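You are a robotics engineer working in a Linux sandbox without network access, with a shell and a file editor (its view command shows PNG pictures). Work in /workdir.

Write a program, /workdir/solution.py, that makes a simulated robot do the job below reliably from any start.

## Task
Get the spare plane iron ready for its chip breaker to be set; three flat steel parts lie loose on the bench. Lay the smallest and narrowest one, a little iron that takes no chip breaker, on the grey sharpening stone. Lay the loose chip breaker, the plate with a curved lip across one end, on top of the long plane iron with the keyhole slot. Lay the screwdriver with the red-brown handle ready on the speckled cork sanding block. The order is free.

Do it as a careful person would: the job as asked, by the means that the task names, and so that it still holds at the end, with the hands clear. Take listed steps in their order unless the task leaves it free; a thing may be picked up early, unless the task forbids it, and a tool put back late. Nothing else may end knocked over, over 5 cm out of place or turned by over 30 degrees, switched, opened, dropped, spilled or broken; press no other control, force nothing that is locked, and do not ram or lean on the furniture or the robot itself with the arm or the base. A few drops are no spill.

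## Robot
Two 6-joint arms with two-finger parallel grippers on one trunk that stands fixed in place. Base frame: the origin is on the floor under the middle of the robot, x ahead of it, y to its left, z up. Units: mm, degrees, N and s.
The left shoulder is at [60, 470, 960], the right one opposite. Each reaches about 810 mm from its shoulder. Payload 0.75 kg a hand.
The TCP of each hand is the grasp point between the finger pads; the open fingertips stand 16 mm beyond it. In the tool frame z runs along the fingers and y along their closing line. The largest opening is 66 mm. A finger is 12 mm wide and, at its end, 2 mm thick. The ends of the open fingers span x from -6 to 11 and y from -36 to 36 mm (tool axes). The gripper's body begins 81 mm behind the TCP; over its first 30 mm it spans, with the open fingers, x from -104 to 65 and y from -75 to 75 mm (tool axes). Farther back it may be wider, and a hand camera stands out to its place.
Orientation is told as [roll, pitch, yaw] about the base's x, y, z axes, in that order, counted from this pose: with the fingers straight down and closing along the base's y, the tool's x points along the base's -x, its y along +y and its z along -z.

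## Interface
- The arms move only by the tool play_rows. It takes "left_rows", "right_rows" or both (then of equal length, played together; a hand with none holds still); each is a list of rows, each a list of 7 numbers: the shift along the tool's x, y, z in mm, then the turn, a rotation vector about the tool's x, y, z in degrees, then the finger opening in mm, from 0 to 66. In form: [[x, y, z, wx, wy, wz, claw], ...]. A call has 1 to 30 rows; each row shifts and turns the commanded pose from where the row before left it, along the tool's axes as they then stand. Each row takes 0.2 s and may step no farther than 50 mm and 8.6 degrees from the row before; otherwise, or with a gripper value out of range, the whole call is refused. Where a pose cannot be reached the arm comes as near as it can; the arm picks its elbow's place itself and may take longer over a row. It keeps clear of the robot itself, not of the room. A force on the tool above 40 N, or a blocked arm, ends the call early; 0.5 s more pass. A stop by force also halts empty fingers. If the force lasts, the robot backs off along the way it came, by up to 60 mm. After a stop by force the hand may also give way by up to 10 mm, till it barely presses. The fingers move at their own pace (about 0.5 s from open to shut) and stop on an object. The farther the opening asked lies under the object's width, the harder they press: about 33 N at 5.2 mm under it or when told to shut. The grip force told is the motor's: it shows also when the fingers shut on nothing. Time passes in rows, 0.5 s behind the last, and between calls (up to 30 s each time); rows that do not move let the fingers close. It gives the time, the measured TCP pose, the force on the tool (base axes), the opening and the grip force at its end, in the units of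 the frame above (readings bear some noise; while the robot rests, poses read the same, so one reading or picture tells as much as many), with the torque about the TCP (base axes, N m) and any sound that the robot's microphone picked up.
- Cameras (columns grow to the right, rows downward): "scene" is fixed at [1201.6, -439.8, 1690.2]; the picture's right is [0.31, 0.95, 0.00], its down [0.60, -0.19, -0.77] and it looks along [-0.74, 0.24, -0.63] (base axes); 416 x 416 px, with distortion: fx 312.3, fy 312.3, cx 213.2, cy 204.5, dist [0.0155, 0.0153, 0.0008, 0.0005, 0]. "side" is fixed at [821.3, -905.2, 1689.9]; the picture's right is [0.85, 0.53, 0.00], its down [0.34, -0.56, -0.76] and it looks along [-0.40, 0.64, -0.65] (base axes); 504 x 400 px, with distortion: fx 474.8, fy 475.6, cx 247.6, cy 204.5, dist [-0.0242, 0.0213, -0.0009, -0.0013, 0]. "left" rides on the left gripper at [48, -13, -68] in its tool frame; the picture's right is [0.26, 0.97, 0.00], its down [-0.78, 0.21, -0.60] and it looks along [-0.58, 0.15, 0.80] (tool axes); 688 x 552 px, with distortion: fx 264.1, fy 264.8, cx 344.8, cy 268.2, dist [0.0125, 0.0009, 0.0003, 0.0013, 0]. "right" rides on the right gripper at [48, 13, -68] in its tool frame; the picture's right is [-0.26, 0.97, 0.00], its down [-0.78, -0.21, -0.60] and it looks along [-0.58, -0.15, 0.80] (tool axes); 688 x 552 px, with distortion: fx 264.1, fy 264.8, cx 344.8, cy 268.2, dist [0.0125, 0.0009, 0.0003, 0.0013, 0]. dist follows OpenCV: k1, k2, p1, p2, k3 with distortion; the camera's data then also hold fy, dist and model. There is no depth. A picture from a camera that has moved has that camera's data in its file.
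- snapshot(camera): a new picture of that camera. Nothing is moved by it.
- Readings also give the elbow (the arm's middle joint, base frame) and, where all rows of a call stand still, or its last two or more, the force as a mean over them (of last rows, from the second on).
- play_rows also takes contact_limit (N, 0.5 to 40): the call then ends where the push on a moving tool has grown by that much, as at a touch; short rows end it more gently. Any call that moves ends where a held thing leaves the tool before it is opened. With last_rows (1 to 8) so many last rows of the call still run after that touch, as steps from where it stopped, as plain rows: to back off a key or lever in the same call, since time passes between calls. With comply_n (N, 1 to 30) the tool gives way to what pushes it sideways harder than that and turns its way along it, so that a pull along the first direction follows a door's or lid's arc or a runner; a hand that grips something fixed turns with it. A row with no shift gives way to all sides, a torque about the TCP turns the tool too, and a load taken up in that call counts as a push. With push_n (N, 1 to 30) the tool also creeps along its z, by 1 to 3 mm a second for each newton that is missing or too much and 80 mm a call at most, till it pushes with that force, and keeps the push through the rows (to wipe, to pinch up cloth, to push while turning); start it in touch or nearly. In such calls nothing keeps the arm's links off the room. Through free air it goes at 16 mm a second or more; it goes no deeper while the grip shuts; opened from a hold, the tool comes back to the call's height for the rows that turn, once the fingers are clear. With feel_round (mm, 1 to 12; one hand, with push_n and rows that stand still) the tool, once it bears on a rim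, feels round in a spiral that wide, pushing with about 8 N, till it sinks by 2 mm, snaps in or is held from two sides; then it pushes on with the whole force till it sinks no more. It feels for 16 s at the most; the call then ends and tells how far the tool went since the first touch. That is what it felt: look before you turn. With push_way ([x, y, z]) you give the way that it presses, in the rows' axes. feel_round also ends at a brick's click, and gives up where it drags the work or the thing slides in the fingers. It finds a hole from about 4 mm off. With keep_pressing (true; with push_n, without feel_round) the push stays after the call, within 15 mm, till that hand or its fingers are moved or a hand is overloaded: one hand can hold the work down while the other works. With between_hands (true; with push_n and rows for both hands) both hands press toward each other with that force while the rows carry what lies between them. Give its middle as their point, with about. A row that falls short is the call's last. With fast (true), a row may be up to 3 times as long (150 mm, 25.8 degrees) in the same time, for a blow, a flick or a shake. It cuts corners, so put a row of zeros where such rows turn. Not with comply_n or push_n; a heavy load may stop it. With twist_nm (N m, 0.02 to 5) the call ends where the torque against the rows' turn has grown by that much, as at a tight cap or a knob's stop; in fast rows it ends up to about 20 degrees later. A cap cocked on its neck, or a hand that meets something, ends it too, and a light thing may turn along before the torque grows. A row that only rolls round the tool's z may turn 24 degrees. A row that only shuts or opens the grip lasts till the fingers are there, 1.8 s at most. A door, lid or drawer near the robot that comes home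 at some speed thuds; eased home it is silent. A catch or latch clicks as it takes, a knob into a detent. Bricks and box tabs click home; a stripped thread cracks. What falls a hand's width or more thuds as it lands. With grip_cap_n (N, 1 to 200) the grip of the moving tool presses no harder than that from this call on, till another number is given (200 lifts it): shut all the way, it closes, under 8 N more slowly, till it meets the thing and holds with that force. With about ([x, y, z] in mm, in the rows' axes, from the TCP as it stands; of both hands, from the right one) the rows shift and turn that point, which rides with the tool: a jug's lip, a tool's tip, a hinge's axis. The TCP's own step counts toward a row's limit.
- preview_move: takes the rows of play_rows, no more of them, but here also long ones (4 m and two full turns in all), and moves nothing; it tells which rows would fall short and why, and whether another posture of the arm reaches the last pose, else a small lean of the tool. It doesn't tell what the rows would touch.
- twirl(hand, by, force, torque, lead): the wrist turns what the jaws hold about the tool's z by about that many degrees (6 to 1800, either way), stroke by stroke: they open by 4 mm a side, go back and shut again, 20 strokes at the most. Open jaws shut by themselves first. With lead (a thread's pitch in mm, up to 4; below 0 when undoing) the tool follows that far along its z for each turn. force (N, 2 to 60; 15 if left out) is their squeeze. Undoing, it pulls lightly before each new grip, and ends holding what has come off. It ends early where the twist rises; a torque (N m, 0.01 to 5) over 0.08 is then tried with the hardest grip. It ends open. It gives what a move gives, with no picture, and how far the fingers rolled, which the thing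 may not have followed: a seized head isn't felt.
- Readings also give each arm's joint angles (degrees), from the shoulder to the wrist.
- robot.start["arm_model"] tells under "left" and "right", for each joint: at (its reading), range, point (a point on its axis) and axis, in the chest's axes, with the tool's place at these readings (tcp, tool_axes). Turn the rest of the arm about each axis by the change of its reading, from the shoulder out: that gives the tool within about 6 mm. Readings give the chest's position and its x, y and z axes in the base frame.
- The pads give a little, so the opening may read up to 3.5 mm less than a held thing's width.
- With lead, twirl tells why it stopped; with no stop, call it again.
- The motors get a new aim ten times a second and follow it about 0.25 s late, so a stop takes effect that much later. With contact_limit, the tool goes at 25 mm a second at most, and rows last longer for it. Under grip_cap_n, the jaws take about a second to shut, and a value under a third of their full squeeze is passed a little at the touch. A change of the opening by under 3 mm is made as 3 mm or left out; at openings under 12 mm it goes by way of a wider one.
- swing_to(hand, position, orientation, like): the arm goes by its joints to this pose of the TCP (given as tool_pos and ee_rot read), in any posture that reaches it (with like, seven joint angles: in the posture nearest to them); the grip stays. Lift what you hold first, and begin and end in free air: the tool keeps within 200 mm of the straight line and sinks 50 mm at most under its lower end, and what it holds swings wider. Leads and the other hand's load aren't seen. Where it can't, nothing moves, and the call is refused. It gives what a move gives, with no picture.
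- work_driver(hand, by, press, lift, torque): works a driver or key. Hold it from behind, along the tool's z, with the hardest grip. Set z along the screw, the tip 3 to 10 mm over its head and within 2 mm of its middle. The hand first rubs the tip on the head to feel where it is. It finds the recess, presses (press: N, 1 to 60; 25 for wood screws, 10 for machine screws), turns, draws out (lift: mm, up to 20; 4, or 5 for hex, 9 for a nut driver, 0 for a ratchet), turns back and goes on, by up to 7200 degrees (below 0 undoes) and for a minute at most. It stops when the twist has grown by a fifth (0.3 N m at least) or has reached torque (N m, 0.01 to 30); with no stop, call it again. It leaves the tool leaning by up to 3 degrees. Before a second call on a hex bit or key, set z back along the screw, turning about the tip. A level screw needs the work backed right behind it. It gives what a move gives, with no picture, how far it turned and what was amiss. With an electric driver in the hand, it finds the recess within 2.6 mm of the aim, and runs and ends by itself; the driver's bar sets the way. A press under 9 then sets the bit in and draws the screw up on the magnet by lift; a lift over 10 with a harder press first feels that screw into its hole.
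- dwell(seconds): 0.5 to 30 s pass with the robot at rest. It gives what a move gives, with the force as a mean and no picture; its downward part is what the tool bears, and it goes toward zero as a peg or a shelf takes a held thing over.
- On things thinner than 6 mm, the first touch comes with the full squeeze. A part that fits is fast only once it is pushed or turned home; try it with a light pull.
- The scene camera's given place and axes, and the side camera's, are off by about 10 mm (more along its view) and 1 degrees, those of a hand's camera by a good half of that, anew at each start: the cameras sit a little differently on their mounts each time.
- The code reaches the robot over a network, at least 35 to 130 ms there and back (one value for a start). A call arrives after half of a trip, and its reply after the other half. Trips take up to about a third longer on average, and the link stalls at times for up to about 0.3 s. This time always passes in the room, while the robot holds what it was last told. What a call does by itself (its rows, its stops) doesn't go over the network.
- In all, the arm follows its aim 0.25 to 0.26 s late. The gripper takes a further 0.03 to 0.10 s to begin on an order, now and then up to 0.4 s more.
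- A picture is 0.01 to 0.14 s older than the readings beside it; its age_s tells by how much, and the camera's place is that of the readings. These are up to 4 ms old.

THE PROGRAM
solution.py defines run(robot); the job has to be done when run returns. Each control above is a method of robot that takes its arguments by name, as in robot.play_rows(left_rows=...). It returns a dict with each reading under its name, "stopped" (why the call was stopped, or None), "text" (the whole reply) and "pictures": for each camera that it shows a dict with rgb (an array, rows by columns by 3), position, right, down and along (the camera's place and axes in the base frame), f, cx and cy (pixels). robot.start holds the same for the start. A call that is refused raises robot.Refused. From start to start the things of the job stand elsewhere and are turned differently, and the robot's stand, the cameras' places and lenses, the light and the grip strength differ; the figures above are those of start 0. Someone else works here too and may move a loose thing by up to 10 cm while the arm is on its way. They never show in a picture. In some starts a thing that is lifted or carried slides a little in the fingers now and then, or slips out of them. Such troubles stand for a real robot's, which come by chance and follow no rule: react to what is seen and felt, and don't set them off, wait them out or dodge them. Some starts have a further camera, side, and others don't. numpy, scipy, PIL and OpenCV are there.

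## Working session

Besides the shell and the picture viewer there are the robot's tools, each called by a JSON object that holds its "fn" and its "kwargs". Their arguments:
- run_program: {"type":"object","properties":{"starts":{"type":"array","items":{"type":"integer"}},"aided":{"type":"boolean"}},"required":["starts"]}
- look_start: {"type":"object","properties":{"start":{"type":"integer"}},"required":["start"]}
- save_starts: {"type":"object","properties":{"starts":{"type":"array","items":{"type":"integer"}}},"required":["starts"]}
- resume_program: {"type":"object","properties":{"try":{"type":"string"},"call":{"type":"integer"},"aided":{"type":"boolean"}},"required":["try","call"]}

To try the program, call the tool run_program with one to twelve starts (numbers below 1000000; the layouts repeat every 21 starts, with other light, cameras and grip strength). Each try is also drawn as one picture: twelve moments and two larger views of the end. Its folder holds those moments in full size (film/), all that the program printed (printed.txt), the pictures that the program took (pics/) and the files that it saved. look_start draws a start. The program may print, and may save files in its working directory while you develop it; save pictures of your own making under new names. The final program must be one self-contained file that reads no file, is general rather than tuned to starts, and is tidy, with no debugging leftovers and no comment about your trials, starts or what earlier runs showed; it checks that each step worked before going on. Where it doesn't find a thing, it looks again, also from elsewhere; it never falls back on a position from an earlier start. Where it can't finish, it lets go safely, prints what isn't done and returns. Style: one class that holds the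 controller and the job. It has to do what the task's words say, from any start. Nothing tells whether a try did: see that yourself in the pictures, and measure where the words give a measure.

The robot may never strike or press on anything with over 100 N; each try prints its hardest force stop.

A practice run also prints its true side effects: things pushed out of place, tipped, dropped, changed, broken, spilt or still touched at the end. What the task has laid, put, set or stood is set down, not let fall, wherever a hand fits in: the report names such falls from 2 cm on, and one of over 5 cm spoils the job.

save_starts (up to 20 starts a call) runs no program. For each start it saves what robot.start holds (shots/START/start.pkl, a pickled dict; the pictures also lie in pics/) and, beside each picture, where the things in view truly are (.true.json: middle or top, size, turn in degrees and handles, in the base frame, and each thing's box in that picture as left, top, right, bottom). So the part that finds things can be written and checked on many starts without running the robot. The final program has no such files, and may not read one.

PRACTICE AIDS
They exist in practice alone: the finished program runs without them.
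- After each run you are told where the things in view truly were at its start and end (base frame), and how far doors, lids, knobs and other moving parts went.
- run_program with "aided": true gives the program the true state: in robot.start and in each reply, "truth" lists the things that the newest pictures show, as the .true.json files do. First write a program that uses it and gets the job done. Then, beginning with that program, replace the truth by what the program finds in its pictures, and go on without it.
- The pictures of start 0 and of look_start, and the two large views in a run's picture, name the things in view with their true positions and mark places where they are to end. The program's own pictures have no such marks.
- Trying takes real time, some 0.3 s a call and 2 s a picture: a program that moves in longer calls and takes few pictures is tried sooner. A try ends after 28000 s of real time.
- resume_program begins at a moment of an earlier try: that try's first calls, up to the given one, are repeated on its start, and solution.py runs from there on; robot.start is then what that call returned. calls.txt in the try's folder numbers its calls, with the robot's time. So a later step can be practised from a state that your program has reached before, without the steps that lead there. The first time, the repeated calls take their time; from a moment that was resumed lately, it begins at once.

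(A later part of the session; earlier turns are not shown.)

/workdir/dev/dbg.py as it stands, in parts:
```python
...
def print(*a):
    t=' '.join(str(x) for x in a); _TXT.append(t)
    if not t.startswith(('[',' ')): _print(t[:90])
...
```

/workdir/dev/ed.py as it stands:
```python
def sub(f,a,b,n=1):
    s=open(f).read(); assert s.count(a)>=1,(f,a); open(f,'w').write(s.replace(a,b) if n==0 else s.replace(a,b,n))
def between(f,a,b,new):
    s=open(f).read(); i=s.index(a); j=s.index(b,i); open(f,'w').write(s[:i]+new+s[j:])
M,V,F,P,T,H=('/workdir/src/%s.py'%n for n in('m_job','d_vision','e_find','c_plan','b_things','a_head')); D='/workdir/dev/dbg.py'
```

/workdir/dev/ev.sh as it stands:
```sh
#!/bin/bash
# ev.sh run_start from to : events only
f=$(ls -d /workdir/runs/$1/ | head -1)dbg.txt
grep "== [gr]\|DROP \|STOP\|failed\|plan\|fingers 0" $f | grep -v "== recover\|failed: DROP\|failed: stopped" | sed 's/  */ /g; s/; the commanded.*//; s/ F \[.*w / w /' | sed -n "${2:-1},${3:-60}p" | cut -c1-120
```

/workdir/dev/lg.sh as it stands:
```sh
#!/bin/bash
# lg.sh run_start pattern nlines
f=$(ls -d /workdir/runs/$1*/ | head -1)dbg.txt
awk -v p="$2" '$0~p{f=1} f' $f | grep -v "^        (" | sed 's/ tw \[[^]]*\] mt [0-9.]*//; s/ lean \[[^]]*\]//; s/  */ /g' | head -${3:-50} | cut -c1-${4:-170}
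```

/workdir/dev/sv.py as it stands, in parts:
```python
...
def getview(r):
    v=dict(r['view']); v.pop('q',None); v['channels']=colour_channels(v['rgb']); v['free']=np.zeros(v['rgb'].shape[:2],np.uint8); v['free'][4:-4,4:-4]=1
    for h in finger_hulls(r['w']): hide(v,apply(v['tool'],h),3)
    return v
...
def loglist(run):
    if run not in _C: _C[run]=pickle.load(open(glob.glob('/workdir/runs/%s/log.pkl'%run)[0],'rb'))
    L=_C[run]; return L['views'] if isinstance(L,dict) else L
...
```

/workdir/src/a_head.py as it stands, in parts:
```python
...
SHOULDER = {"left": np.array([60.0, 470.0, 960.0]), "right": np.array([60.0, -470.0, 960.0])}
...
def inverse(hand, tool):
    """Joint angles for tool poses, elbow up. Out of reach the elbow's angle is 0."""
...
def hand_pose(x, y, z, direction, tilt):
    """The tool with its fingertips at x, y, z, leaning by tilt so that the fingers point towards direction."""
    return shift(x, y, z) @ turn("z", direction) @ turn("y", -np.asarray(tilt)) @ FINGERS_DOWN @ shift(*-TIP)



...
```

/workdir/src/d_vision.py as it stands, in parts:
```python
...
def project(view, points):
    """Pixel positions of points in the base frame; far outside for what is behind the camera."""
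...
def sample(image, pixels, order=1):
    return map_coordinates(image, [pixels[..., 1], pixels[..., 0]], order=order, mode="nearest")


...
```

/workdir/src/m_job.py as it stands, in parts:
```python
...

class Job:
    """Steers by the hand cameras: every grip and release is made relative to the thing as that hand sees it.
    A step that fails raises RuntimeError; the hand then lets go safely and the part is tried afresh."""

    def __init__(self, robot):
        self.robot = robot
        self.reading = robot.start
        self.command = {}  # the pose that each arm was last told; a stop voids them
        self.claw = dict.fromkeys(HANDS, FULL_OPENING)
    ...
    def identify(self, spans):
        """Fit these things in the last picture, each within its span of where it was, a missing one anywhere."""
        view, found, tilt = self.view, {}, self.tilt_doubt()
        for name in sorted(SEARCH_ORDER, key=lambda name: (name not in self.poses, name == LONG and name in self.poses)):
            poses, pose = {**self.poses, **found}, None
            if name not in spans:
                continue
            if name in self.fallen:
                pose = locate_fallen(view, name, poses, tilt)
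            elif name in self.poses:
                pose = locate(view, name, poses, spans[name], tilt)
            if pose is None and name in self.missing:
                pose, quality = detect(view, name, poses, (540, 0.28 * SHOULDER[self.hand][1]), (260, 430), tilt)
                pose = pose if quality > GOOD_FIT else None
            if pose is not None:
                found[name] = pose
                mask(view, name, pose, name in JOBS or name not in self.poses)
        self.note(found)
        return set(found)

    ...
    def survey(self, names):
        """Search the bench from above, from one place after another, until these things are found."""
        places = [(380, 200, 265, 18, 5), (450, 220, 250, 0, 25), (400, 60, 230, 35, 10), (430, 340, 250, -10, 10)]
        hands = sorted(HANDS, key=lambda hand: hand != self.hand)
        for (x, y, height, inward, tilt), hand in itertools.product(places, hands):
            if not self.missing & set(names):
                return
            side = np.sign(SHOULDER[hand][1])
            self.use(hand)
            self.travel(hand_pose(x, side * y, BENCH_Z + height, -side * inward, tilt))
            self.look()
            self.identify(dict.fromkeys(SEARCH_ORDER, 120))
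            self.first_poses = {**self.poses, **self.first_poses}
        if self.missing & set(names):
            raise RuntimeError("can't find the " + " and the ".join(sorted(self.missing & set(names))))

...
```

View /workdir/runs/015_start18/film.png

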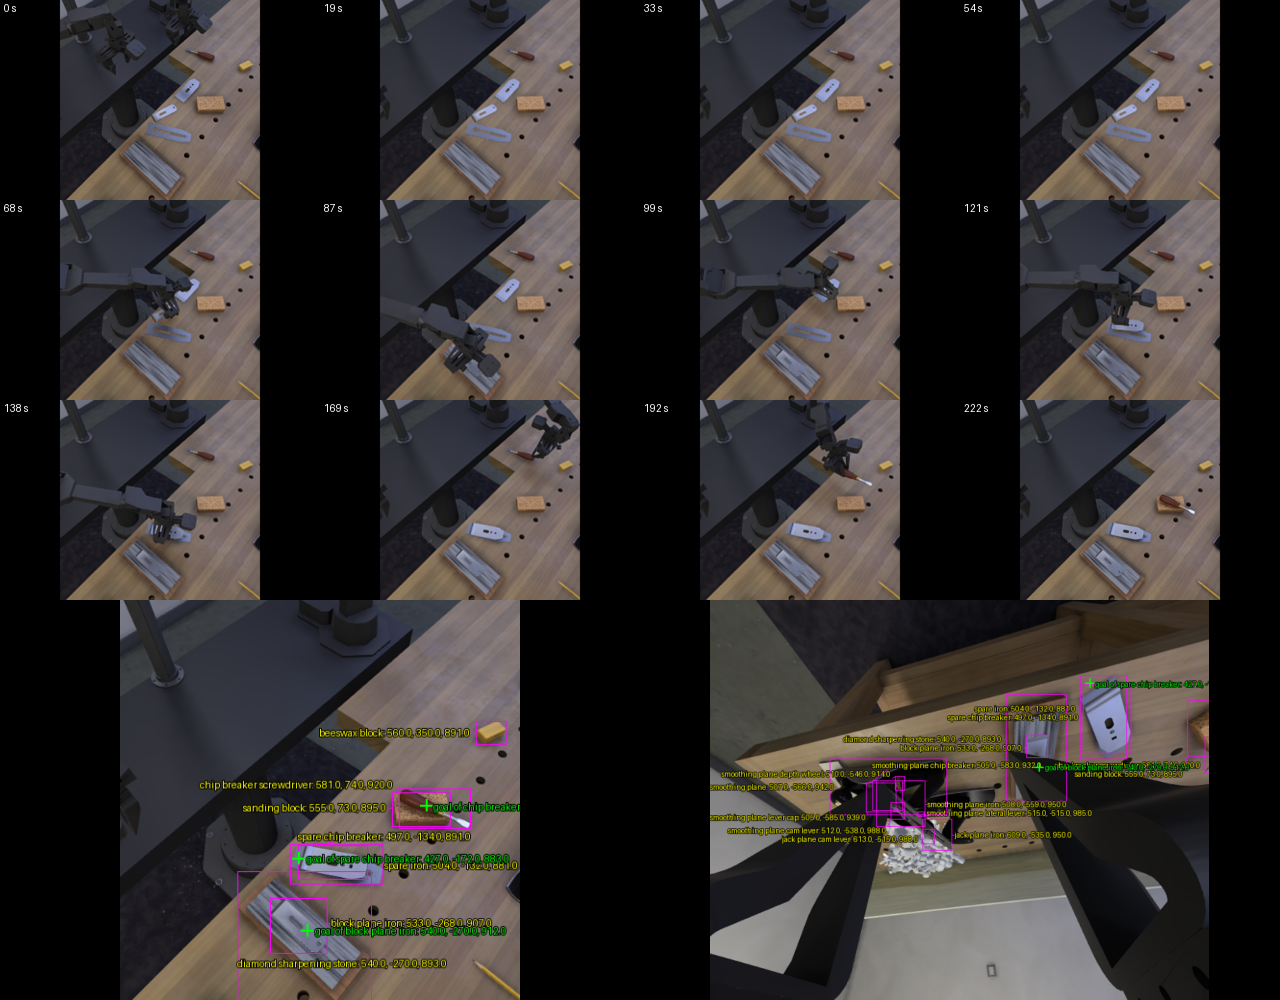

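```bash
cd /workdir/dev; python sv.py 015_start18 4 10 22; cd ..; grep -n "screwdriv" runs/015_start18/dbg.txt | head -12 | cut -c1-150; dev/lg.sh 015_start18 "plan chip" 200 130 | grep -n "survey\|see\|screw" | sed -n 18,40p
```

```text
4:        (screwdriv q0.61)
26:        (screwdriv q0.62)
33:        (screwdriv q0.74)
40:f failed: can't find the screwdriver
120:        (screwdriv q0.77)
165:        (screwdriv q0.71)
172:        screwdriv q1.00 at [355.8 271.9 866.3  11.7] d  lean [-0.   0.3]
173:  plan screwdriver 8.6 left [180.  30.  10.] None
174:[ 96 159.0] == inspect screwdriver
176:        screwdriv q0.95 at [353.  272.6 880.6  13. ] d [-2.6  1.2 14.2  1.3] lean [-0.   1.2]
177:  plan screwdriver 6.1 left [180.  35.  10.] None
178:[ 98 169.3] == grasp screwdriver
81: plan screwdriver 8.6 left [180. 30. 10.] None
82:[ 96 159.0] == inspect screwdriver
83:[ 98 169.3] see l tip [425.4 286.6 938.7] dir -168 F [1.5 0.3 5.5] w 66.0
84: screwdriv q0.95 at [353. 272.6 880.6 13. ] d [-2.6 1.2 14.2 1.3]
85: plan screwdriver 6.1 left [180. 35. 10.] None
86:[ 98 169.3] == grasp screwdriver
88:[100 171.8] see l tip [393.2 281.8 914.1] dir -167 F [-3.4 1.5 2.5] w 66.0
89: screwdriv q0.84 at [354.4 272.7 881.4 13.2] d [ 1.5 -0.2 0.8 0.2]
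92:[103 174.4] see l tip [393.8 282.4 899.6] dir -167 F [ 0.1 -1.6 3.3] w 50.9
93: screwdriv q0.80 at [354.4 273.3 881.4 13.1] d [ 0.1 0.5 -0. -0.1]
94:[105 176.4] see l tip [395.7 282.6 886.5] dir -167 F [ 2.4 -0.9 4.8] w 50.9
95: screwdriv q0.69 at [354.1 273.6 881.3 13.1] d [-0.2 0.4 -0.1 -0.1]
100:[111 191.7] see l tip [468.3 136.9 963.1] dir 13 F [-10. 14.5 -2.4] w 30.5
107:[121 205.5] == inspect screwdriver
108:[123 207.7] see l tip [509.2 60. 974.4] dir 13 F [ 20.9 -26.1 2.6] w 66.0
109: screwdriv q0.89 at [ 581.8 75.5 908.3 -166.8] d [ 0.6 0.8 -1.5 0.2]
111:[126 214.6] see r tip [ 532.7 -274. 977.8] dir -2 F [-22.2 -10.2 -7.6] w 64.3
117:[128 217.1] see r tip [ 498.7 -141.3 954. ] dir 27 F [-16.1 -12.1 -3.3] w 64.3
```

View /workdir/tmp/m1.png

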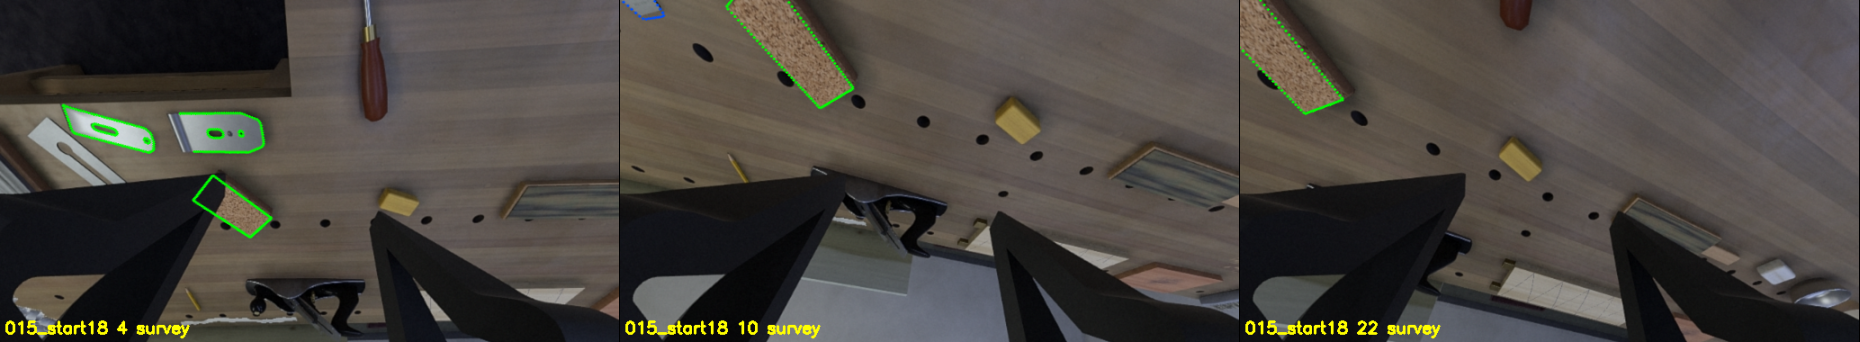

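```bash
cd /workdir/dev; cat > t19.py <<'E'
from sv import *
r=loglist('015_start18')[0]; v0=getview(r); mountL=np.linalg.inv(v0['tool'])@v0['camera']
X,Y=np.meshgrid(np.arange(200,801,20),np.arange(-460,601,20),indexing='ij'); G=np.stack([X,Y,X*0+885.],-1)
def cover(p):
    x,y,h,inw,tilt=p; T=hand_pose(x,y,880+h,-inw,tilt); q=inverse('left',T); v=dict(v0,camera=T@mountL)
    rays=v['camera'][:3,3]-G
    seen=(sample(v0['free'],project(v,G),0)>0)&(rays[...,2]>0.45*np.linalg.norm(rays,axis=-1))
    return seen,q
places=eval(sys.argv[1])
ims=[]
for p in places:
    s,q=cover(p); print(p,q)
    im=np.zeros(s.shape+(3,),np.uint8); im[...,1]=s*200; im[(X==400)|(X==600)|(Y==0)|(Y==400)|(Y==-200)|(Y==200),2]=255
    ims.append(cv2.resize(im[::-1,::-1],None,fx=7,fy=7,interpolation=0))
cv2.imwrite('../tmp/m1.png',np.vstack([np.hstack(ims[i:i+3]) for i in range(0,len(ims),3)]))
E
python t19.py "[(380, 200, 265, 18, 5), (450, 220, 250, 0, 25), (400, 60, 230, 35, 10), (430, 340, 250, -10, 10),(280,290,260,5,0),(340,230,270,20,5)]"
```

```text
(380, 200, 265, 18, 5) [-40.72  26.65  38.24   2.06 110.48 -21.92]
(450, 220, 250, 0, 25) [-39.23  20.45  53.6   15.54  86.23 -37.54]
(400, 60, 230, 35, 10) [-51.21  54.19   0.     3.1  116.17 -14.61]
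(430, 340, 250, -10, 10) [-21.61  15.22  57.57   5.28  98.63 -30.42]
(280, 290, 260, 5, 0) [-38.38   0.91  71.65   0.   107.44 -33.38]
(340, 230, 270, 20, 5) [-41.2   15.14  53.26   1.89 106.92 -20.58]
```

View /workdir/tmp/m1.png

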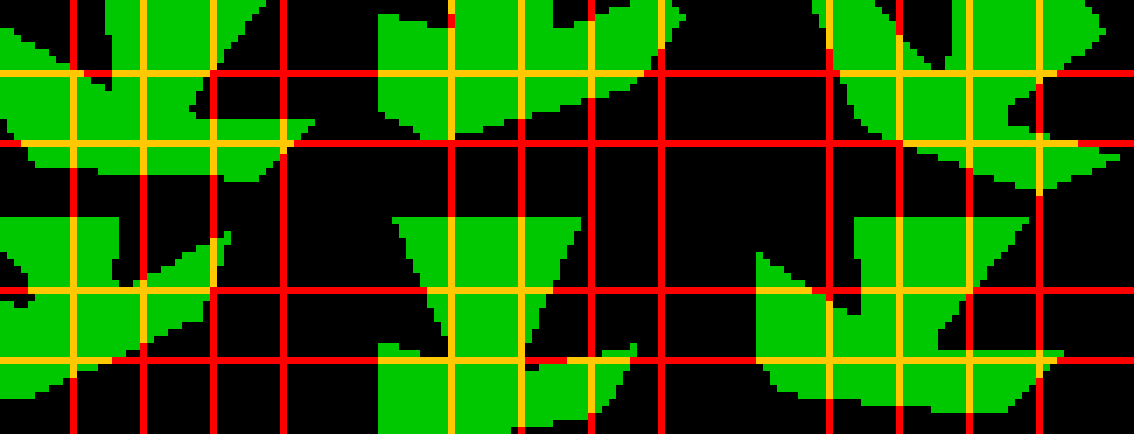

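```bash
cd /workdir; cat > tmp/e3.py <<'E'
import sys; sys.path.insert(0,'/workdir/dev')
from ed import *
sub(M,'''        places = [(380, 200, 265, 18, 5), (450, 220, 250, 0, 25), (400, 60, 230, 35, 10), (430, 340, 250, -10, 10)]
''','')
sub(M,'itertools.product(places, hands)','itertools.product(SURVEY_PLACES, hands)')
sub(M,'(540, 0.28 * SHOULDER[self.hand][1]), (260, 430)','(510, 0.28 * SHOULDER[self.hand][1]), (290, 430)')
sub(M,'''class Job:''','''# Where the left hand looks from (the right one opposite): x, y, height over the bench, turn inward and tilt.
SURVEY_PLACES = ((380, 200, 265, 18, 5), (280, 290, 260, 5, 0), (450, 220, 250, 0, 25), (400, 60, 230, 35, 10),
                 (430, 340, 250, -10, 10))


class Job:''')
E
python tmp/e3.py; for s in 20 24 38; do echo "-- $s"; dev/ev.sh 015_start$s; done
```

```text
-- 20
 plan little iron 7.9 right [180. 40. 10.] None
 plan little iron 10.4 left [180. 20. 0.] [447.9 36. 90. ]
 plan little iron -5.1 left [180. 20. 0.] [467.9 48. 60. ]
[ 16 43.0] == grasp little iron
transfer failed: it has moved
 plan little iron 12.4 left [180. 20. 20.] [477.9 60. 60. ]
 plan little iron 10.3 left [180. 20. 20.] [477.9 60. 60. ]
[ 25 53.8] == grasp little iron
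[ 32 61.9] fingers 0.0 l tip [429. 69.6 880.8] dir 1 w 34.1
 plan little iron 3.9 right [ 0. 35. -10.] None
 plan little iron 2.1 right [ 0. 35. -10.] None
[ 48 93.9] == grasp little iron
[ 59 106.2] fingers 0.0 r tip [482. 54.4 881.3] dir 61 w 34.2
 plan chip breaker 8.7 left [180. 15. 0.] [465.8 72. 75. ]
 plan chip breaker 6.7 left [180. 15. 0.] [465.8 72. 75. ]
[ 74 132.7] == grasp chip breaker
[ 82 141.6] fingers 0.0 l tip [436.3 170.9 881.4] dir -91 w 49.8
 plan chip breaker 4.5 right [ 0. 35. -10.] None
 plan chip breaker 3.3 right [ 0. 35. -10.] None
[ 99 168.1] == grasp chip breaker
[106 175.8] fingers 0.0 r tip [475. 64.4 882.9] dir 75 w 49.9
 plan screwdriver 1.6 left [ 0. 25. 0.] None
 plan screwdriver -0.4 left [ 0. 25. 0.] None
[127 211.2] == grasp screwdriver
[135 219.1] fingers 0.0 l tip [586.6 352.1 885.1] dir 29 w 29.6
-- 24
 plan little iron 1.2 right [180. 25. 0.] None
 plan little iron -0.8 right [180. 25. 0.] None
[ 9 18.1] == grasp little iron
[ 16 26.3] fingers 0.0 r tip [469.3 -12.8 882.3] dir 71 w 34.1
 STOP stopped in row 9 (right hand): the held thing left the tool
 plan little iron 0.5 right [180. 20. 0.] None
 plan little iron -1.5 right [180. 20. 0.] None
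[ 25 39.3] == grasp little iron
[ 36 51.6] fingers 0.0 r tip [463.5 -22.7 881.8] dir 45 w 34.1
 plan chip breaker 5.9 left [180. 20. 0.] [442.4 12. 90. ]
 plan chip breaker 3.9 left [180. 20. 0.] [442.4 12. 90. ]
[ 56 80.1] == grasp chip breaker
 STOP stopped in row 1 (left hand): the force on the tool passed its limit at 40 N (the readings are from after the stop
[ 70 94.2] fingers 0.0 l tip [441.3 128.8 887.5] dir -94 w 49.7
 STOP stopped in row 8 (left hand): the held thing left the tool
 plan chip breaker 4.1 right [ 0. 35. -10.] None
 plan chip breaker 1.8 right [ 0. 30. -10.] None
[ 81 113.6] == grasp chip breaker
[ 93 125.3] fingers 0.0 r tip [437.7 47.6 882.5] dir 91 w 49.7
transfer failed: the long iron isn't where it was
 plan chip breaker 3.5 right [ 0. 30. -10.] None
 plan chip breaker 1.8 right [ 0. 30. -10.] None
[113 164.8] == grasp chip breaker
[122 173.4] fingers 0.0 r tip [440. 46.1 882.4] dir 92 w 49.7
 STOP stopped in row 4 (right hand): the held thing left the tool
 plan chip breaker 4.1 right [ 0. 30. -10.] None
 plan chip breaker 2.5 right [ 0. 35. -10.] None
[131 187.0] == grasp chip breaker
[148 203.1] fingers 0.0 r tip [451.5 48.2 882.8] dir 92 w 49.7
 plan screwdriver 8.1 left [180. 35. 10.] None
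transfer failed: it isn't where it was
 plan screwdriver 8.3 left [ 0. 35. -10.] None
 plan screwdriver 5.6 left [ 0. 35. -10.] None
[169 246.3] == grasp screwdriver
[177 255.2] fingers 0.0 l tip [448.1 293.3 887.7] dir 32 w 28.2
 plan chip breaker 0.5 right [ 0. 20. 0.] None
 plan chip breaker -1.5 right [ 0. 20. 0.] None
[200 289.6] == grasp chip breaker
[207 302.3] fingers 0.0 r tip [492.8 -91. 883.2] dir 28 w 49.7
-- 38
 plan little iron 18.1 left [ 0. 35. -10.] [522. 12. 0.]
 plan little iron 15.1 left [ 0. 35. -10.] [522. 12. 0.]
[ 10 23.2] == grasp little iron
[ 17 33.7] fingers 0.0 l tip [511.1 -8.4 881.6] dir -38 w 34.3
 plan little iron 8.2 right [ 0. 40. -10.] None
 plan little iron 12.4 right [ 0. 40. -20.] None
[ 32 57.9] == grasp little iron
transfer failed: it has moved
 plan little iron 17.2 right [ 0. 35. -30.] None
 plan little iron 20.9 left [ 0. 35. -30.] [492. 0. -90.]
 plan little iron 7.3 left [ 0. 40. -30.] [522. 0. 0.]
[ 40 76.3] == grasp little iron
 STOP stopped in row 1 (left hand): the force on the tool passed its limit at 40 N (the readings are from after the stop
[ 53 91.1] fingers 0.0 l tip [544. 14.8 888.7] dir -1 w 33.9
 plan little iron 6.5 right [ 0. 35. -10.] None
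 plan little iron 5.6 right [ 0. 40. -10.] None
[ 69 115.0] == grasp little iron
[ 76 123.7] fingers 0.0 r tip [513.1 12.6 881.1] dir 4 w 34.3
 plan chip breaker 14.5 left [180. 20. -10.] [489.9 36. 90. ]
 plan chip breaker 19.0 left [180. 25. -20.] [489.9 36. 90. ]
[ 91 147.4] == grasp chip breaker
[102 160.4] fingers 0.0 l tip [485.8 97.7 882.5] dir -90 w 50.0
 plan chip breaker 6.1 right [ 0. 35. -10.] None
 plan chip breaker 5.0 right [ 0. 35. -10.] None
[119 186.0] == grasp chip breaker
[136 203.2] fingers 0.0 r tip [487.7 35.7 882.2] dir 91 w 50.0
 plan screwdriver 1.4 left [180. 25. 0.] None
 plan screwdriver -0.6 left [180. 25. 0.] None
[153 233.0] == grasp screwdriver
[161 240.9] fingers 0.0 l tip [478.2 365. 886.1] dir 79 w 29.4
```

```bash
cd /workdir; dev/lg.sh 015_start20 "16  43.0. == grasp" 22 130; echo; dev/lg.sh 015_start38 " 32  57.9. == grasp" 60 130
```

```text
[ 16 43.0] == grasp little iron
[ 17 45.8] settle [-0.4 -0.2 0.1] -> [-0.4 -0.2 0.1] [ 0.2 -0. -0. ] 0
[ 18 45.8] see l tip [447.4 69.7 910.6] dir 2 F [ 2.2 -3.6 5.8] w 66.0
 chip brea q0.88 at [437.1 170.2 878.2 89.1] d [ 0.9 1.6 0.2 -0. ]
 little ir q1.00 at [ 446.1 70.4 880. -178.6] d [ 2.2 -1. -0.1 -0.2]
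 room [10. 7.4]
[ 19 47.5] settle [-0.2 -0.7 -0.4] -> [-0.2 -0.7 -0.4] [-0.1 -0. -0. ] 0
[ 20 47.5] see l tip [445.8 68.5 888.8] dir 1 F [ 2.5 -2.2 5.1] w 52.0
 little ir q0.98 at [ 447.1 70.5 879.6 -178.5] d [-1. -0.1 -0.4 0.1]
[ 22 49.2] see l tip [446.2 67.5 880.6] dir 1 F [ 2.8 -8.5 16.6] w 52.6
transfer failed: it has moved
[ 22 49.2] == recover 
[ 23 51.5] == survey 
 plan little iron 12.4 left [180. 20. 20.] [477.9 60. 60. ]
[ 23 51.5] == inspect little iron
[ 25 53.8] see l tip [405.9 68.9 950.3] dir 1 F [ 13.6 -19.2 2.3] w 66.0
 chip brea q1.00 at [436.9 169.9 878.6 88.8] d [-0.3 0.2 0.4 -0.3]
 little ir q1.00 at [ 445.6 69.7 880.8 -178.7] d [ 1.4 0.7 1.2 -0.2]
 long iron q0.88 at [495.5 -34.6 882.3 25.6] d [-2.6 1. -0.4 -0. ]
 plan little iron 10.3 left [180. 20. 20.] [477.9 60. 60. ]
[ 25 53.8] == grasp little iron
[ 26 56.8] settle [ 1. -0.9 -0. ] -> [ 1. -0.9 -0. ] [ 0.1 -0.2 -0. ] 0

[ 32 57.9] == grasp little iron
[ 33 61.0] settle [ 0.3 -0.2 -1.2] -> [ 0.3 -0.2 -1.2] [0.1 0.4 0.4] 0
[ 34 61.0] see r tip [498.7 25.3 909.3] dir 3 F [1.7 4.9 6.3] w 66.1
 long iron q0.96 at [552.3 -70.6 880. 28.9] d [-0.2 -0.5 0.1 -0.8]
transfer failed: it has moved
[ 34 61.0] == recover 
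[ 35 63.6] == survey 
 plan little iron 17.2 right [ 0. 35. -30.] None
[ 35 63.6] == inspect little iron
[ 37 65.8] see r tip [453.1 22.8 941.4] dir 4 F [16.9 29.8 3.2] w 66.1
 cork bloc q0.82 at [581.5 131.8 878.8 131.1] d [21.5 0.3 0.4 3.8]
 chip brea q0.96 at [479.2 130.7 879.7 91.7] d [14.3 9. -0.7 3. ]
 little ir q0.96 at [571.1 35.1 881.9 3.5] d [53. 4.9 1.5 -0.1]
 long iron q0.97 at [552.7 -69.9 879.7 29.7] d [ 0.8 0.4 -0.3 0.8]
 plan little iron 20.9 left [ 0. 35. -30.] [492. 0. -90.]
[ 38 72.7] == inspect little iron
[ 40 76.3] see l tip [504.5 30.8 940.2] dir 3 F [-10.4 14.2 -0.5] w 66.1
 cork bloc q0.90 at [594.6 115.9 877.8 128.1] d [-20.6 0.6 -1.1 -3. ]
 chip brea q1.00 at [488.4 117.5 879.5 89.1] d [-13.5 -8.8 -0.2 -2.6]
 little ir q0.99 at [575.5 16.7 881.2 0.2] d [ 3.3 -18.6 -0.8 -3.3]
 long iron q0.99 at [550.6 -86.2 879.2 25.8] d [ -9.9 -13.1 -0.5 -3.8]
 plan little iron 7.3 left [ 0. 40. -30.] [522. 0. 0.]
[ 40 76.3] == grasp little iron
[ 41 79.7] settle [ 0.6 0.3 -1.7] -> [ 0.6 0.3 -1.7] [-0.1 0.1 -0.2] 0
[ 42 79.7] see l tip [546. 17. 909.6] dir 1 F [ 5.8 -7.5 5.9] w 66.1
 cork bloc q0.82 at [592.6 115.2 878.7 126.7] d [ 0.7 2. 0.9 -1.4]
 little ir q0.97 at [576.3 16.9 880.5 0.4] d [ 0.8 0.2 -0.7 0.2]
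 long iron q0.94 at [550.5 -86.4 879.4 26.4] d [-0.2 -0.1 0.2 0.6]
 room [10. 10.]
[ 47 85.3] settle [ 0.1 -0.3 -1.4] -> [-0.2 0.3 -0.8] [-0.1 0.3 0.3] 4
[ 48 85.3] see l tip [546. 17. 888.6] dir -0 F [ 20.2 -26.9 0.7] w 54.9
 little ir q0.99 at [576.1 16.8 880.2 0.4] d [-0.2 -0.1 -0.2 -0. ]
[ 50 87.6] see l tip [546.1 15.2 881.2] dir -0 F [ 8.3 -14.4 14.6] w 55.6
 little ir q0.98 at [576.1 17. 879.7 0.7] d [ 0. 0.2 -0.5 0.3]
 STOP stopped in row 1 (left hand): the force on the tool passed its limit at 40 N (the readings are from after the stop); the com
[ 53 91.1] fingers 0.0 l tip [544. 14.8 888.7] dir -1 F [-20.3 27.7 -3.7] w 33.9
 way_out [0. 0.]
[ 55 92.9] held q0.85 [ 2.4 0.5 -5.9 -0.8 7.4 0.4] tip in part [-33.1 -0.2 3.2] l tip [542. 14.9 897.7] dir -1 F [-1.9 4. -8.7] w 
[ 55 92.9] == set_down 
[ 57 94.8] held q0.43 [ 0. 0. 0. -0. -0. -0.] tip in part [-33.1 -0.2 3.2] l tip [487.9 -1. 927.5] dir -2 F [ 15.4 -26.9 -0.5] w 3
[ 60 99.3] settle [-1.1 -0.8 -0.9] -> [ 0.7 0.4 -0.5] [-0.4 -0.1 -0.2] 2
 room [10. 10.]
[ 62 101.8] fingers 49.0 l tip [489.3 -1.8 881.2] dir -2 F [-0.1 -1.1 6. ] w 49.0
[ 63 103.6] == inspect little iron
[ 65 104.9] see l tip [453.7 -3. 933.5] dir -0 F [ 4.2 -9.7 3.6] w 66.1
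 cork bloc q0.80 at [590.7 112. 878.2 127.4] d [-1.4 3.4 -0.5 0.7]
 chip brea q0.86 at [487.3 115.8 879.4 89.1] d [-1.7 1.1 -0.1 -0. ]
 little ir q1.00 at [523.2 -1.7 880.5 0.2] d [ 0.5 -0.2 1.2 -0.1]
 long iron q0.98 at [550.1 -88. 879.3 26.6] d [-1. -1.3 -0.1 0.1]
[ 65 104.9] == survey 
 plan little iron 6.5 right [ 0. 35. -10.] None
[ 67 110.3] == inspect little iron
[ 69 115.0] see r tip [477.9 -2.7 939.3] dir 1 F [-14.4 -23.2 -4.2] w 66.1
 little ir q0.98 at [521.1 13.6 880.4 3.3] d [-2. 15.2 -0.1 3.1]
 long iron q0.98 at [551.6 -71.3 879.2 29.6] d [ 8.8 14.3 -0.1 3.1]
 plan little iron 5.6 right [ 0. 40. -10.] None
[ 69 115.0] == grasp little iron
[ 70 117.8] settle [ 1. -1.1 -1.3] -> [ 1. -1.1 -1.3] [0.2 0.1 0. ] 0
[ 71 117.8] see r tip [512.1 11.7 909.3] dir 3 F [-1.5 -1. 5.6] w 66.1
 little ir q1.00 at [522.2 11.7 879.7 3.2] d [ 1. -1.9 -0.7 -0.1]
```

```bash
cd /workdir; dev/lg.sh 015_start24 "93 125.3. fingers" 36 130; echo ...;  dev/lg.sh 015_start24 "148 203.1. fingers" 22 130; echo ...; dev/lg.sh 015_start24 "177 255.2. fingers" 30 130 | tail -16; cd dev; python sv.py 015_start20 22 015_start24 97 99
```

```text
[ 93 125.3] fingers 0.0 r tip [437.7 47.6 882.5] dir 91 F [ -8.6 -10.1 6.9] w 49.7
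[ 95 127.1] held q1.00 [-0. -0.2 0.1 -0.2 -0.2 0. ] tip in part [-10.4 0.2 2.7] r tip [435.8 46.6 892.2] dir 91 F [-0.5 -0.1 -9.9]
[ 95 127.1] == aim 
[ 97 132.1] held q0.95 [-0.2 -0.1 -0.2 -0.4 -0.1 -0. ] tip in part [-10.2 0.3 3. ] r tip [452.5 22.2 932.2] dir 24 F [-14. -21.4 -
[ 97 132.1] see r tip [452.5 22.2 932.2] dir 24 F [-14. -21.4 -6.1] w 49.7
[ 99 136.4] held q0.97 [-0.2 0. 0. -0. 0.1 0.1] tip in part [-10.1 0.2 3. ] r tip [432.8 -58.3 930.6] dir 24 F [12.5 18.4 -1. ] w 
[ 99 136.4] see r tip [432.8 -58.3 930.6] dir 24 F [12.5 18.4 -1. ] w 49.7
[101 138.9] held q0.96 [-0.2 -0.1 0. -0.1 0.1 -0.1] tip in part [-9.9 0.3 2.9] r tip [ 472.2 -138. 933.8] dir 24 F [13.9 13.9 0. ]
[101 138.9] see r tip [ 472.3 -137.9 933.9] dir 24 F [13.9 13.9 0. ] w 49.7
 sharpenin q0.89 at [ 595.7 -224.8 879.4 1. ] d [ 1.3 0.7 1. -0.1]
 little ir q0.75 at [ 572.3 -219.2 907.9 178.3] d [ 2. -1. 3.3 -1.8]
transfer failed: the long iron isn't where it was
[101 138.9] == recover 
[101 138.9] == set_down 
[103 146.4] held q1.00 [ 0.3 0.3 -3.4 1.1 0.3 0.2] tip in part [-10.2 0.1 6.3] r tip [435.7 46.8 931.2] dir 92 F [-22.2 -22.8 -6.4
[105 149.9] settle [-0. -0.1 -2.2] -> [0.2 0.4 0.3] [-0.4 0.2 -0.4] 1
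 room [7.6 7.6]
[107 152.4] fingers 64.8 r tip [436.4 47.9 884.4] dir 92 F [20.7 20.2 0.5] w 64.9
[109 155.5] == survey 
[111 159.7] see r tip [ 379.8 -200.1 1149.2] dir 18 F [ 4.8 4.7 -0.5] w 64.9
 sharpenin q1.00 at [ 591.6 -223.2 882.1 1.2] d [-4. 1.6 2.7 0.2]
 chip brea q1.00 at [433.2 55.6 882.4 91.3] d [-2.1 4.5 2. -0.4]
 little ir q0.96 at [ 574.1 -218.2 906.4 -179.8] d [-1.8 -1.1 -1.5 1.9]
 long iron q1.00 at [498.6 -86.2 882.5 27.7] d [ 2.2 -18.1 2.9 3.6]
 plan chip breaker 3.5 right [ 0. 30. -10.] None
[111 159.7] == inspect chip breaker
[113 164.8] see r tip [433.8 15.2 942.7] dir 91 F [-17.8 -17.1 -3.1] w 64.9
 cork bloc q0.92 at [595.6 97. 879.7 37.3] d [-11.1 1.5 3.9 0.6]
 chip brea q1.00 at [436.8 56.7 879.8 91.6] d [ 1. -3.6 -2.6 0.3]
 plan chip breaker 1.8 right [ 0. 30. -10.] None
[113 164.8] == grasp chip breaker
[115 167.7] settle [-1.5 -0. -4.4] -> [-1. -1. -3.2] [-0.2 0.1 -0.1] 1
[116 167.7] see r tip [435.9 45.5 906.7] dir 92 F [ 3.9 5.8 -6.6] w 64.9
 chip brea q1.00 at [437.1 56.9 879.6 91.6] d [ 0.2 -0.3 -0.2 0. ]
 room [7.6 7.6]
[118 170.0] settle [-0.6 -1.1 -2.8] -> [-0.4 -0.8 -0.6] [ 0. 0. -0.1] 1
...
[148 203.1] fingers 0.0 r tip [451.5 48.2 882.8] dir 92 F [ 0.6 -2.3 8.8] w 49.7
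[150 204.8] held q1.00 [ 0. -0.2 0.2 0.4 0.1 0.1] tip in part [-10.6 0.2 2.9] r tip [450.7 48.2 892.9] dir 92 F [-1.2 -0.9 -9.6] w
[150 204.8] == aim 
[152 209.7] held q1.00 [ 0.4 -0. -0.1 -0.3 -0.1 0. ] tip in part [-11. 0.2 3.1] r tip [441.9 3.1 937.8] dir 28 F [-10.5 -18.7 -3.3
[152 209.7] see r tip [441.8 3. 937.3] dir 28 F [-10.5 -18.7 -3.3] w 49.7
 long iron q0.94 at [500.7 -86.8 882.9 27.7] d [2.7 0.2 0.3 0.1]
[152 209.7] == set_down 
[154 212.0] held q0.98 [-0.5 -0. -0.1 0.3 0. -0. ] tip in part [-10.5 0.3 3.2] r tip [483.5 -96.1 928.6] dir 27 F [14.6 15.5 -2.4]
[155 214.3] settle [ 0.1 0.4 -0.5] -> [ 0.1 0.4 -0.5] [-0.2 0.3 -0.1] 0
 room [7.6 7.6]
[157 216.8] fingers 64.8 r tip [483.3 -93.5 884.1] dir 28 F [2.8 3.5 5.9] w 64.9
[158 218.6] == inspect chip breaker
[160 219.9] see r tip [ 452.9 -111.8 935.7] dir 28 F [8.6 8.3 3.5] w 64.9
 sharpenin q0.88 at [ 583.3 -223.8 881.8 1.2] d [-7.4 1.6 -1.1 0. ]
 chip brea q1.00 at [492.5 -90.6 881.2 27.6] d [-0.7 -0.2 -0.3 -0.1]
 little ir q0.76 at [ 571.7 -218.7 908.2 179.3] d [ 2.1 -1.5 1.9 -1. ]
 long iron q0.82 at [509.3 -80.6 881. 28.7] d [10.5 1.4 -1.9 0.9]
[160 219.9] == survey 
 plan screwdriver 8.1 left [180. 35. 10.] None
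[162 227.1] == inspect screwdriver
[164 232.4] see l tip [495.7 325.5 937.2] dir -149 F [-9.2 2.7 1.8] w 66.0
transfer failed: it isn't where it was
...
[194 278.8] == inspect little iron
[196 281.9] see r tip [ 552. -218.7 980.8] dir -0 F [-18.3 -11.1 -4.9] w 64.9
 sharpenin q0.99 at [ 592.7 -227.5 879.1 1.5] d [ 9.3 -3.9 -2.7 0.4]
 little ir q0.93 at [ 573.4 -222.2 905.1 -179.5] d [-1.7 3.5 -3.1 1.2]
[196 281.9] == inspect chip breaker
[198 284.5] see r tip [ 452.9 -111. 943. ] dir 28 F [4.2 4.1 5.6] w 64.9
 sharpenin q0.90 at [ 594.5 -224.9 880.4 1.2] d [ 1.9 2.5 1.3 -0.3]
 chip brea q0.91 at [492.2 -90.7 881. 27.7] d [-0.3 0.1 -0.2 0.1]
 little ir q0.65 at [ 570.3 -217.6 909.1 179.8] d [ 3. -4.6 4. -0.8]
[198 284.5] == survey 
 plan chip breaker 0.5 right [ 0. 20. 0.] None
[198 284.5] == inspect chip breaker
[200 289.6] see r tip [474.4 -99.7 952.4] dir 28 F [-15.2 -12.9 -4.9] w 64.9
 sharpenin q0.88 at [ 595.7 -224.8 879.9 1.4] d [ 1.2 0.1 -0.5 0.2]
 chip brea q0.95 at [492.3 -91.1 881. 27.7] d [-0. -0.4 -0. 0. ]
 little ir q0.64 at [ 569.1 -214.8 912. -179.4] d [ 1.2 -2.7 2.9 0.8]
```

View /workdir/tmp/m1.png

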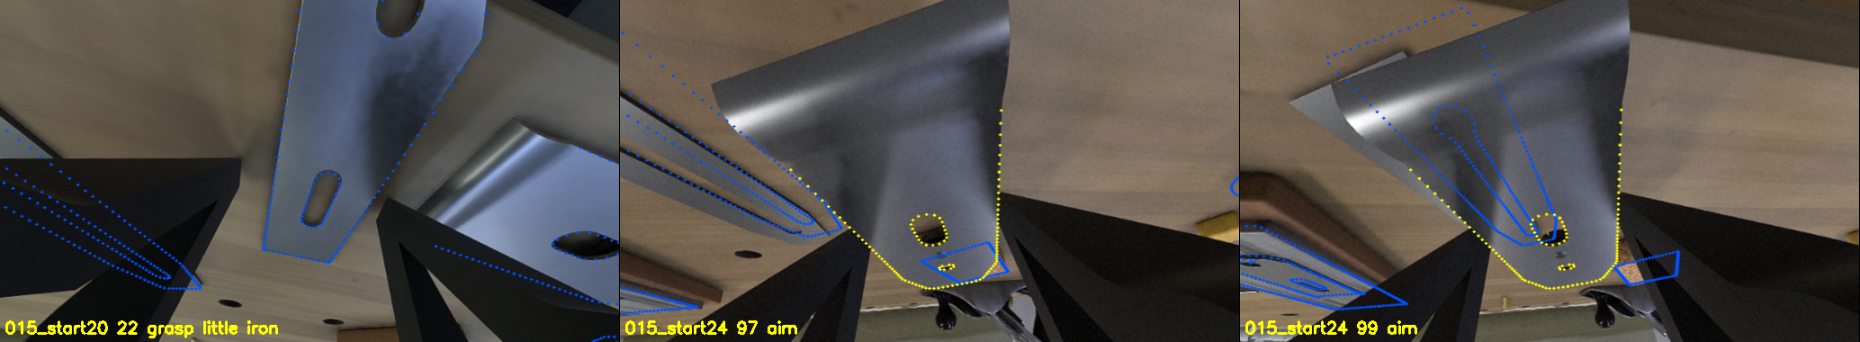

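```bash
cd /workdir; cat dev/t13.py; grep -n "^\[ 9[79]\|^\[19[68]\|^\[200\|^\[164" -A5 runs/015_start24/dbg.txt | grep "(\|see" | cut -c1-110; cd dev; python sv.py 015_start24 160 198 164; cp ../tmp/m1.png ../tmp/m2.png;  python sv.py 015_start20 22 015_start24 97 99
```

```text
from sv import *
def rec(run,n): return [r for r in loglist(run) if r['n']==n][0]
def detail(v,name,pose,slack,tilt=2.0):
    camera=(np.linalg.inv(pose)@v['camera'])[:3,3]; points,directions=edges_seen(name,camera)
    widest=np.clip(slack*v['f']/np.linalg.norm(camera),4,30); reaches=np.r_[widest,np.geomspace(widest,np.clip(1.1*v["f"]/np.linalg.norm(camera),2,3.5),5)]
    sigma=[1.5*slack,1.5*slack,slack,tilt/3 if name==DRIVER else tilt,tilt,0.7*slack]
    fitted,ins,fits=fit_edges(v,name,(points,directions),pose,sigma,reaches)
    cw=np.abs(directions@[0,camera[2],-camera[1]])>0.3*np.linalg.norm(camera[1:])
    print(name,slack,'sight %.2f'%ins.mean(),'cross %d/%d len %d/%d'%(fits[cw].sum(),(ins&cw).sum(),fits[~cw].sum(),(ins&~cw).sum()),step_between(pose,fitted),'col',has_its_colour(v,name,fitted))
    return fitted,fits
if __name__=='__main__':
    ims=[]
    for n,name in ((142,BREAKER),(115,LONG),(137,LONG),(340,LONG)):
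        r=rec('011_start3',n); v=getview(r)
        if name==LONG and BREAKER in r['found']: hide(v,apply(r['found'][BREAKER],outline(BREAKER)*[.95,.9,1]),1)
        if r.get('held2'): hide(v,apply(v['tool']@r['held2'][1],np.vstack([BULK[BREAKER],BULK[BREAKER]-[0,0,4]])),3)
        print(n)
        for s in (18,10,5): f,ok=detail(v,name,r['before'][name],s,r['tilt'])
        ims.append(overlay(v,[(name,f,ok)])[:330])
    cv2.imwrite('/workdir/tmp/m1.png',mont(ims,2,(860,412)))
142:[ 97 132.1] see r tip [452.5  22.2 932.2] dir 24 F [-14.  -21.4  -6.1] w 49.7 tw [ 1.3  0.1  0.1 -4.8  1. 
143-        (long iron q0.54)
145:[ 99 136.4] see r tip [432.8 -58.3 930.6] dir 24 F [12.5 18.4 -1. ] w 49.7 tw [ 1.3  0.1  0.1 -4.8  1.  -1
146-        (long iron q0.44)
148-[101 138.9] see r tip [ 472.3 -137.9  933.9] dir 24 F [13.9 13.9  0. ] w 49.7 tw [ 1.3  0.1  0.1 -4.8  1. 
232:[164 232.4] see l tip [495.7 325.5 937.2] dir -149 F [-9.2  2.7  1.8] w 66.0 tw [ 0.  -0.4 -0.1  0.1 -1.4 
233-        (screwdriv q0.72)
237-[167 239.8] see l tip [ 380.9  199.5 1146.5] dir -18 F [-16.3  14.9 -17.1] w 66.0 tw [ 0.  -0.4 -0.1  0.1 
240-        (chip brea q0.57)
273:[196 281.9] see r tip [ 552.  -218.7  980.8] dir -0 F [-18.3 -11.1  -4.9] w 64.9 tw [ 1.4 -0.1  0.3 -5.1  
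277:[198 284.5] see r tip [ 452.9 -111.   943. ] dir 28 F [4.2 4.1 5.6] w 64.9 tw [ 1.4 -0.1  0.4 -5.1  1.1 -1
281-        (long iron q0.56)
285:[200 289.6] see r tip [474.4 -99.7 952.4] dir 28 F [-15.2 -12.9  -4.9] w 64.9 tw [ 1.4 -0.1  0.4 -5.1  1.1
289-        (long iron q0.75)
293-[202 295.3] see r tip [492.1 -91.6 909.1] dir 28 F [-3.7 -3.8  2.9] w 64.9 tw [ 1.4 -0.   0.4 -5.1  1.1 -1
295-        (long iron q0.72)
```

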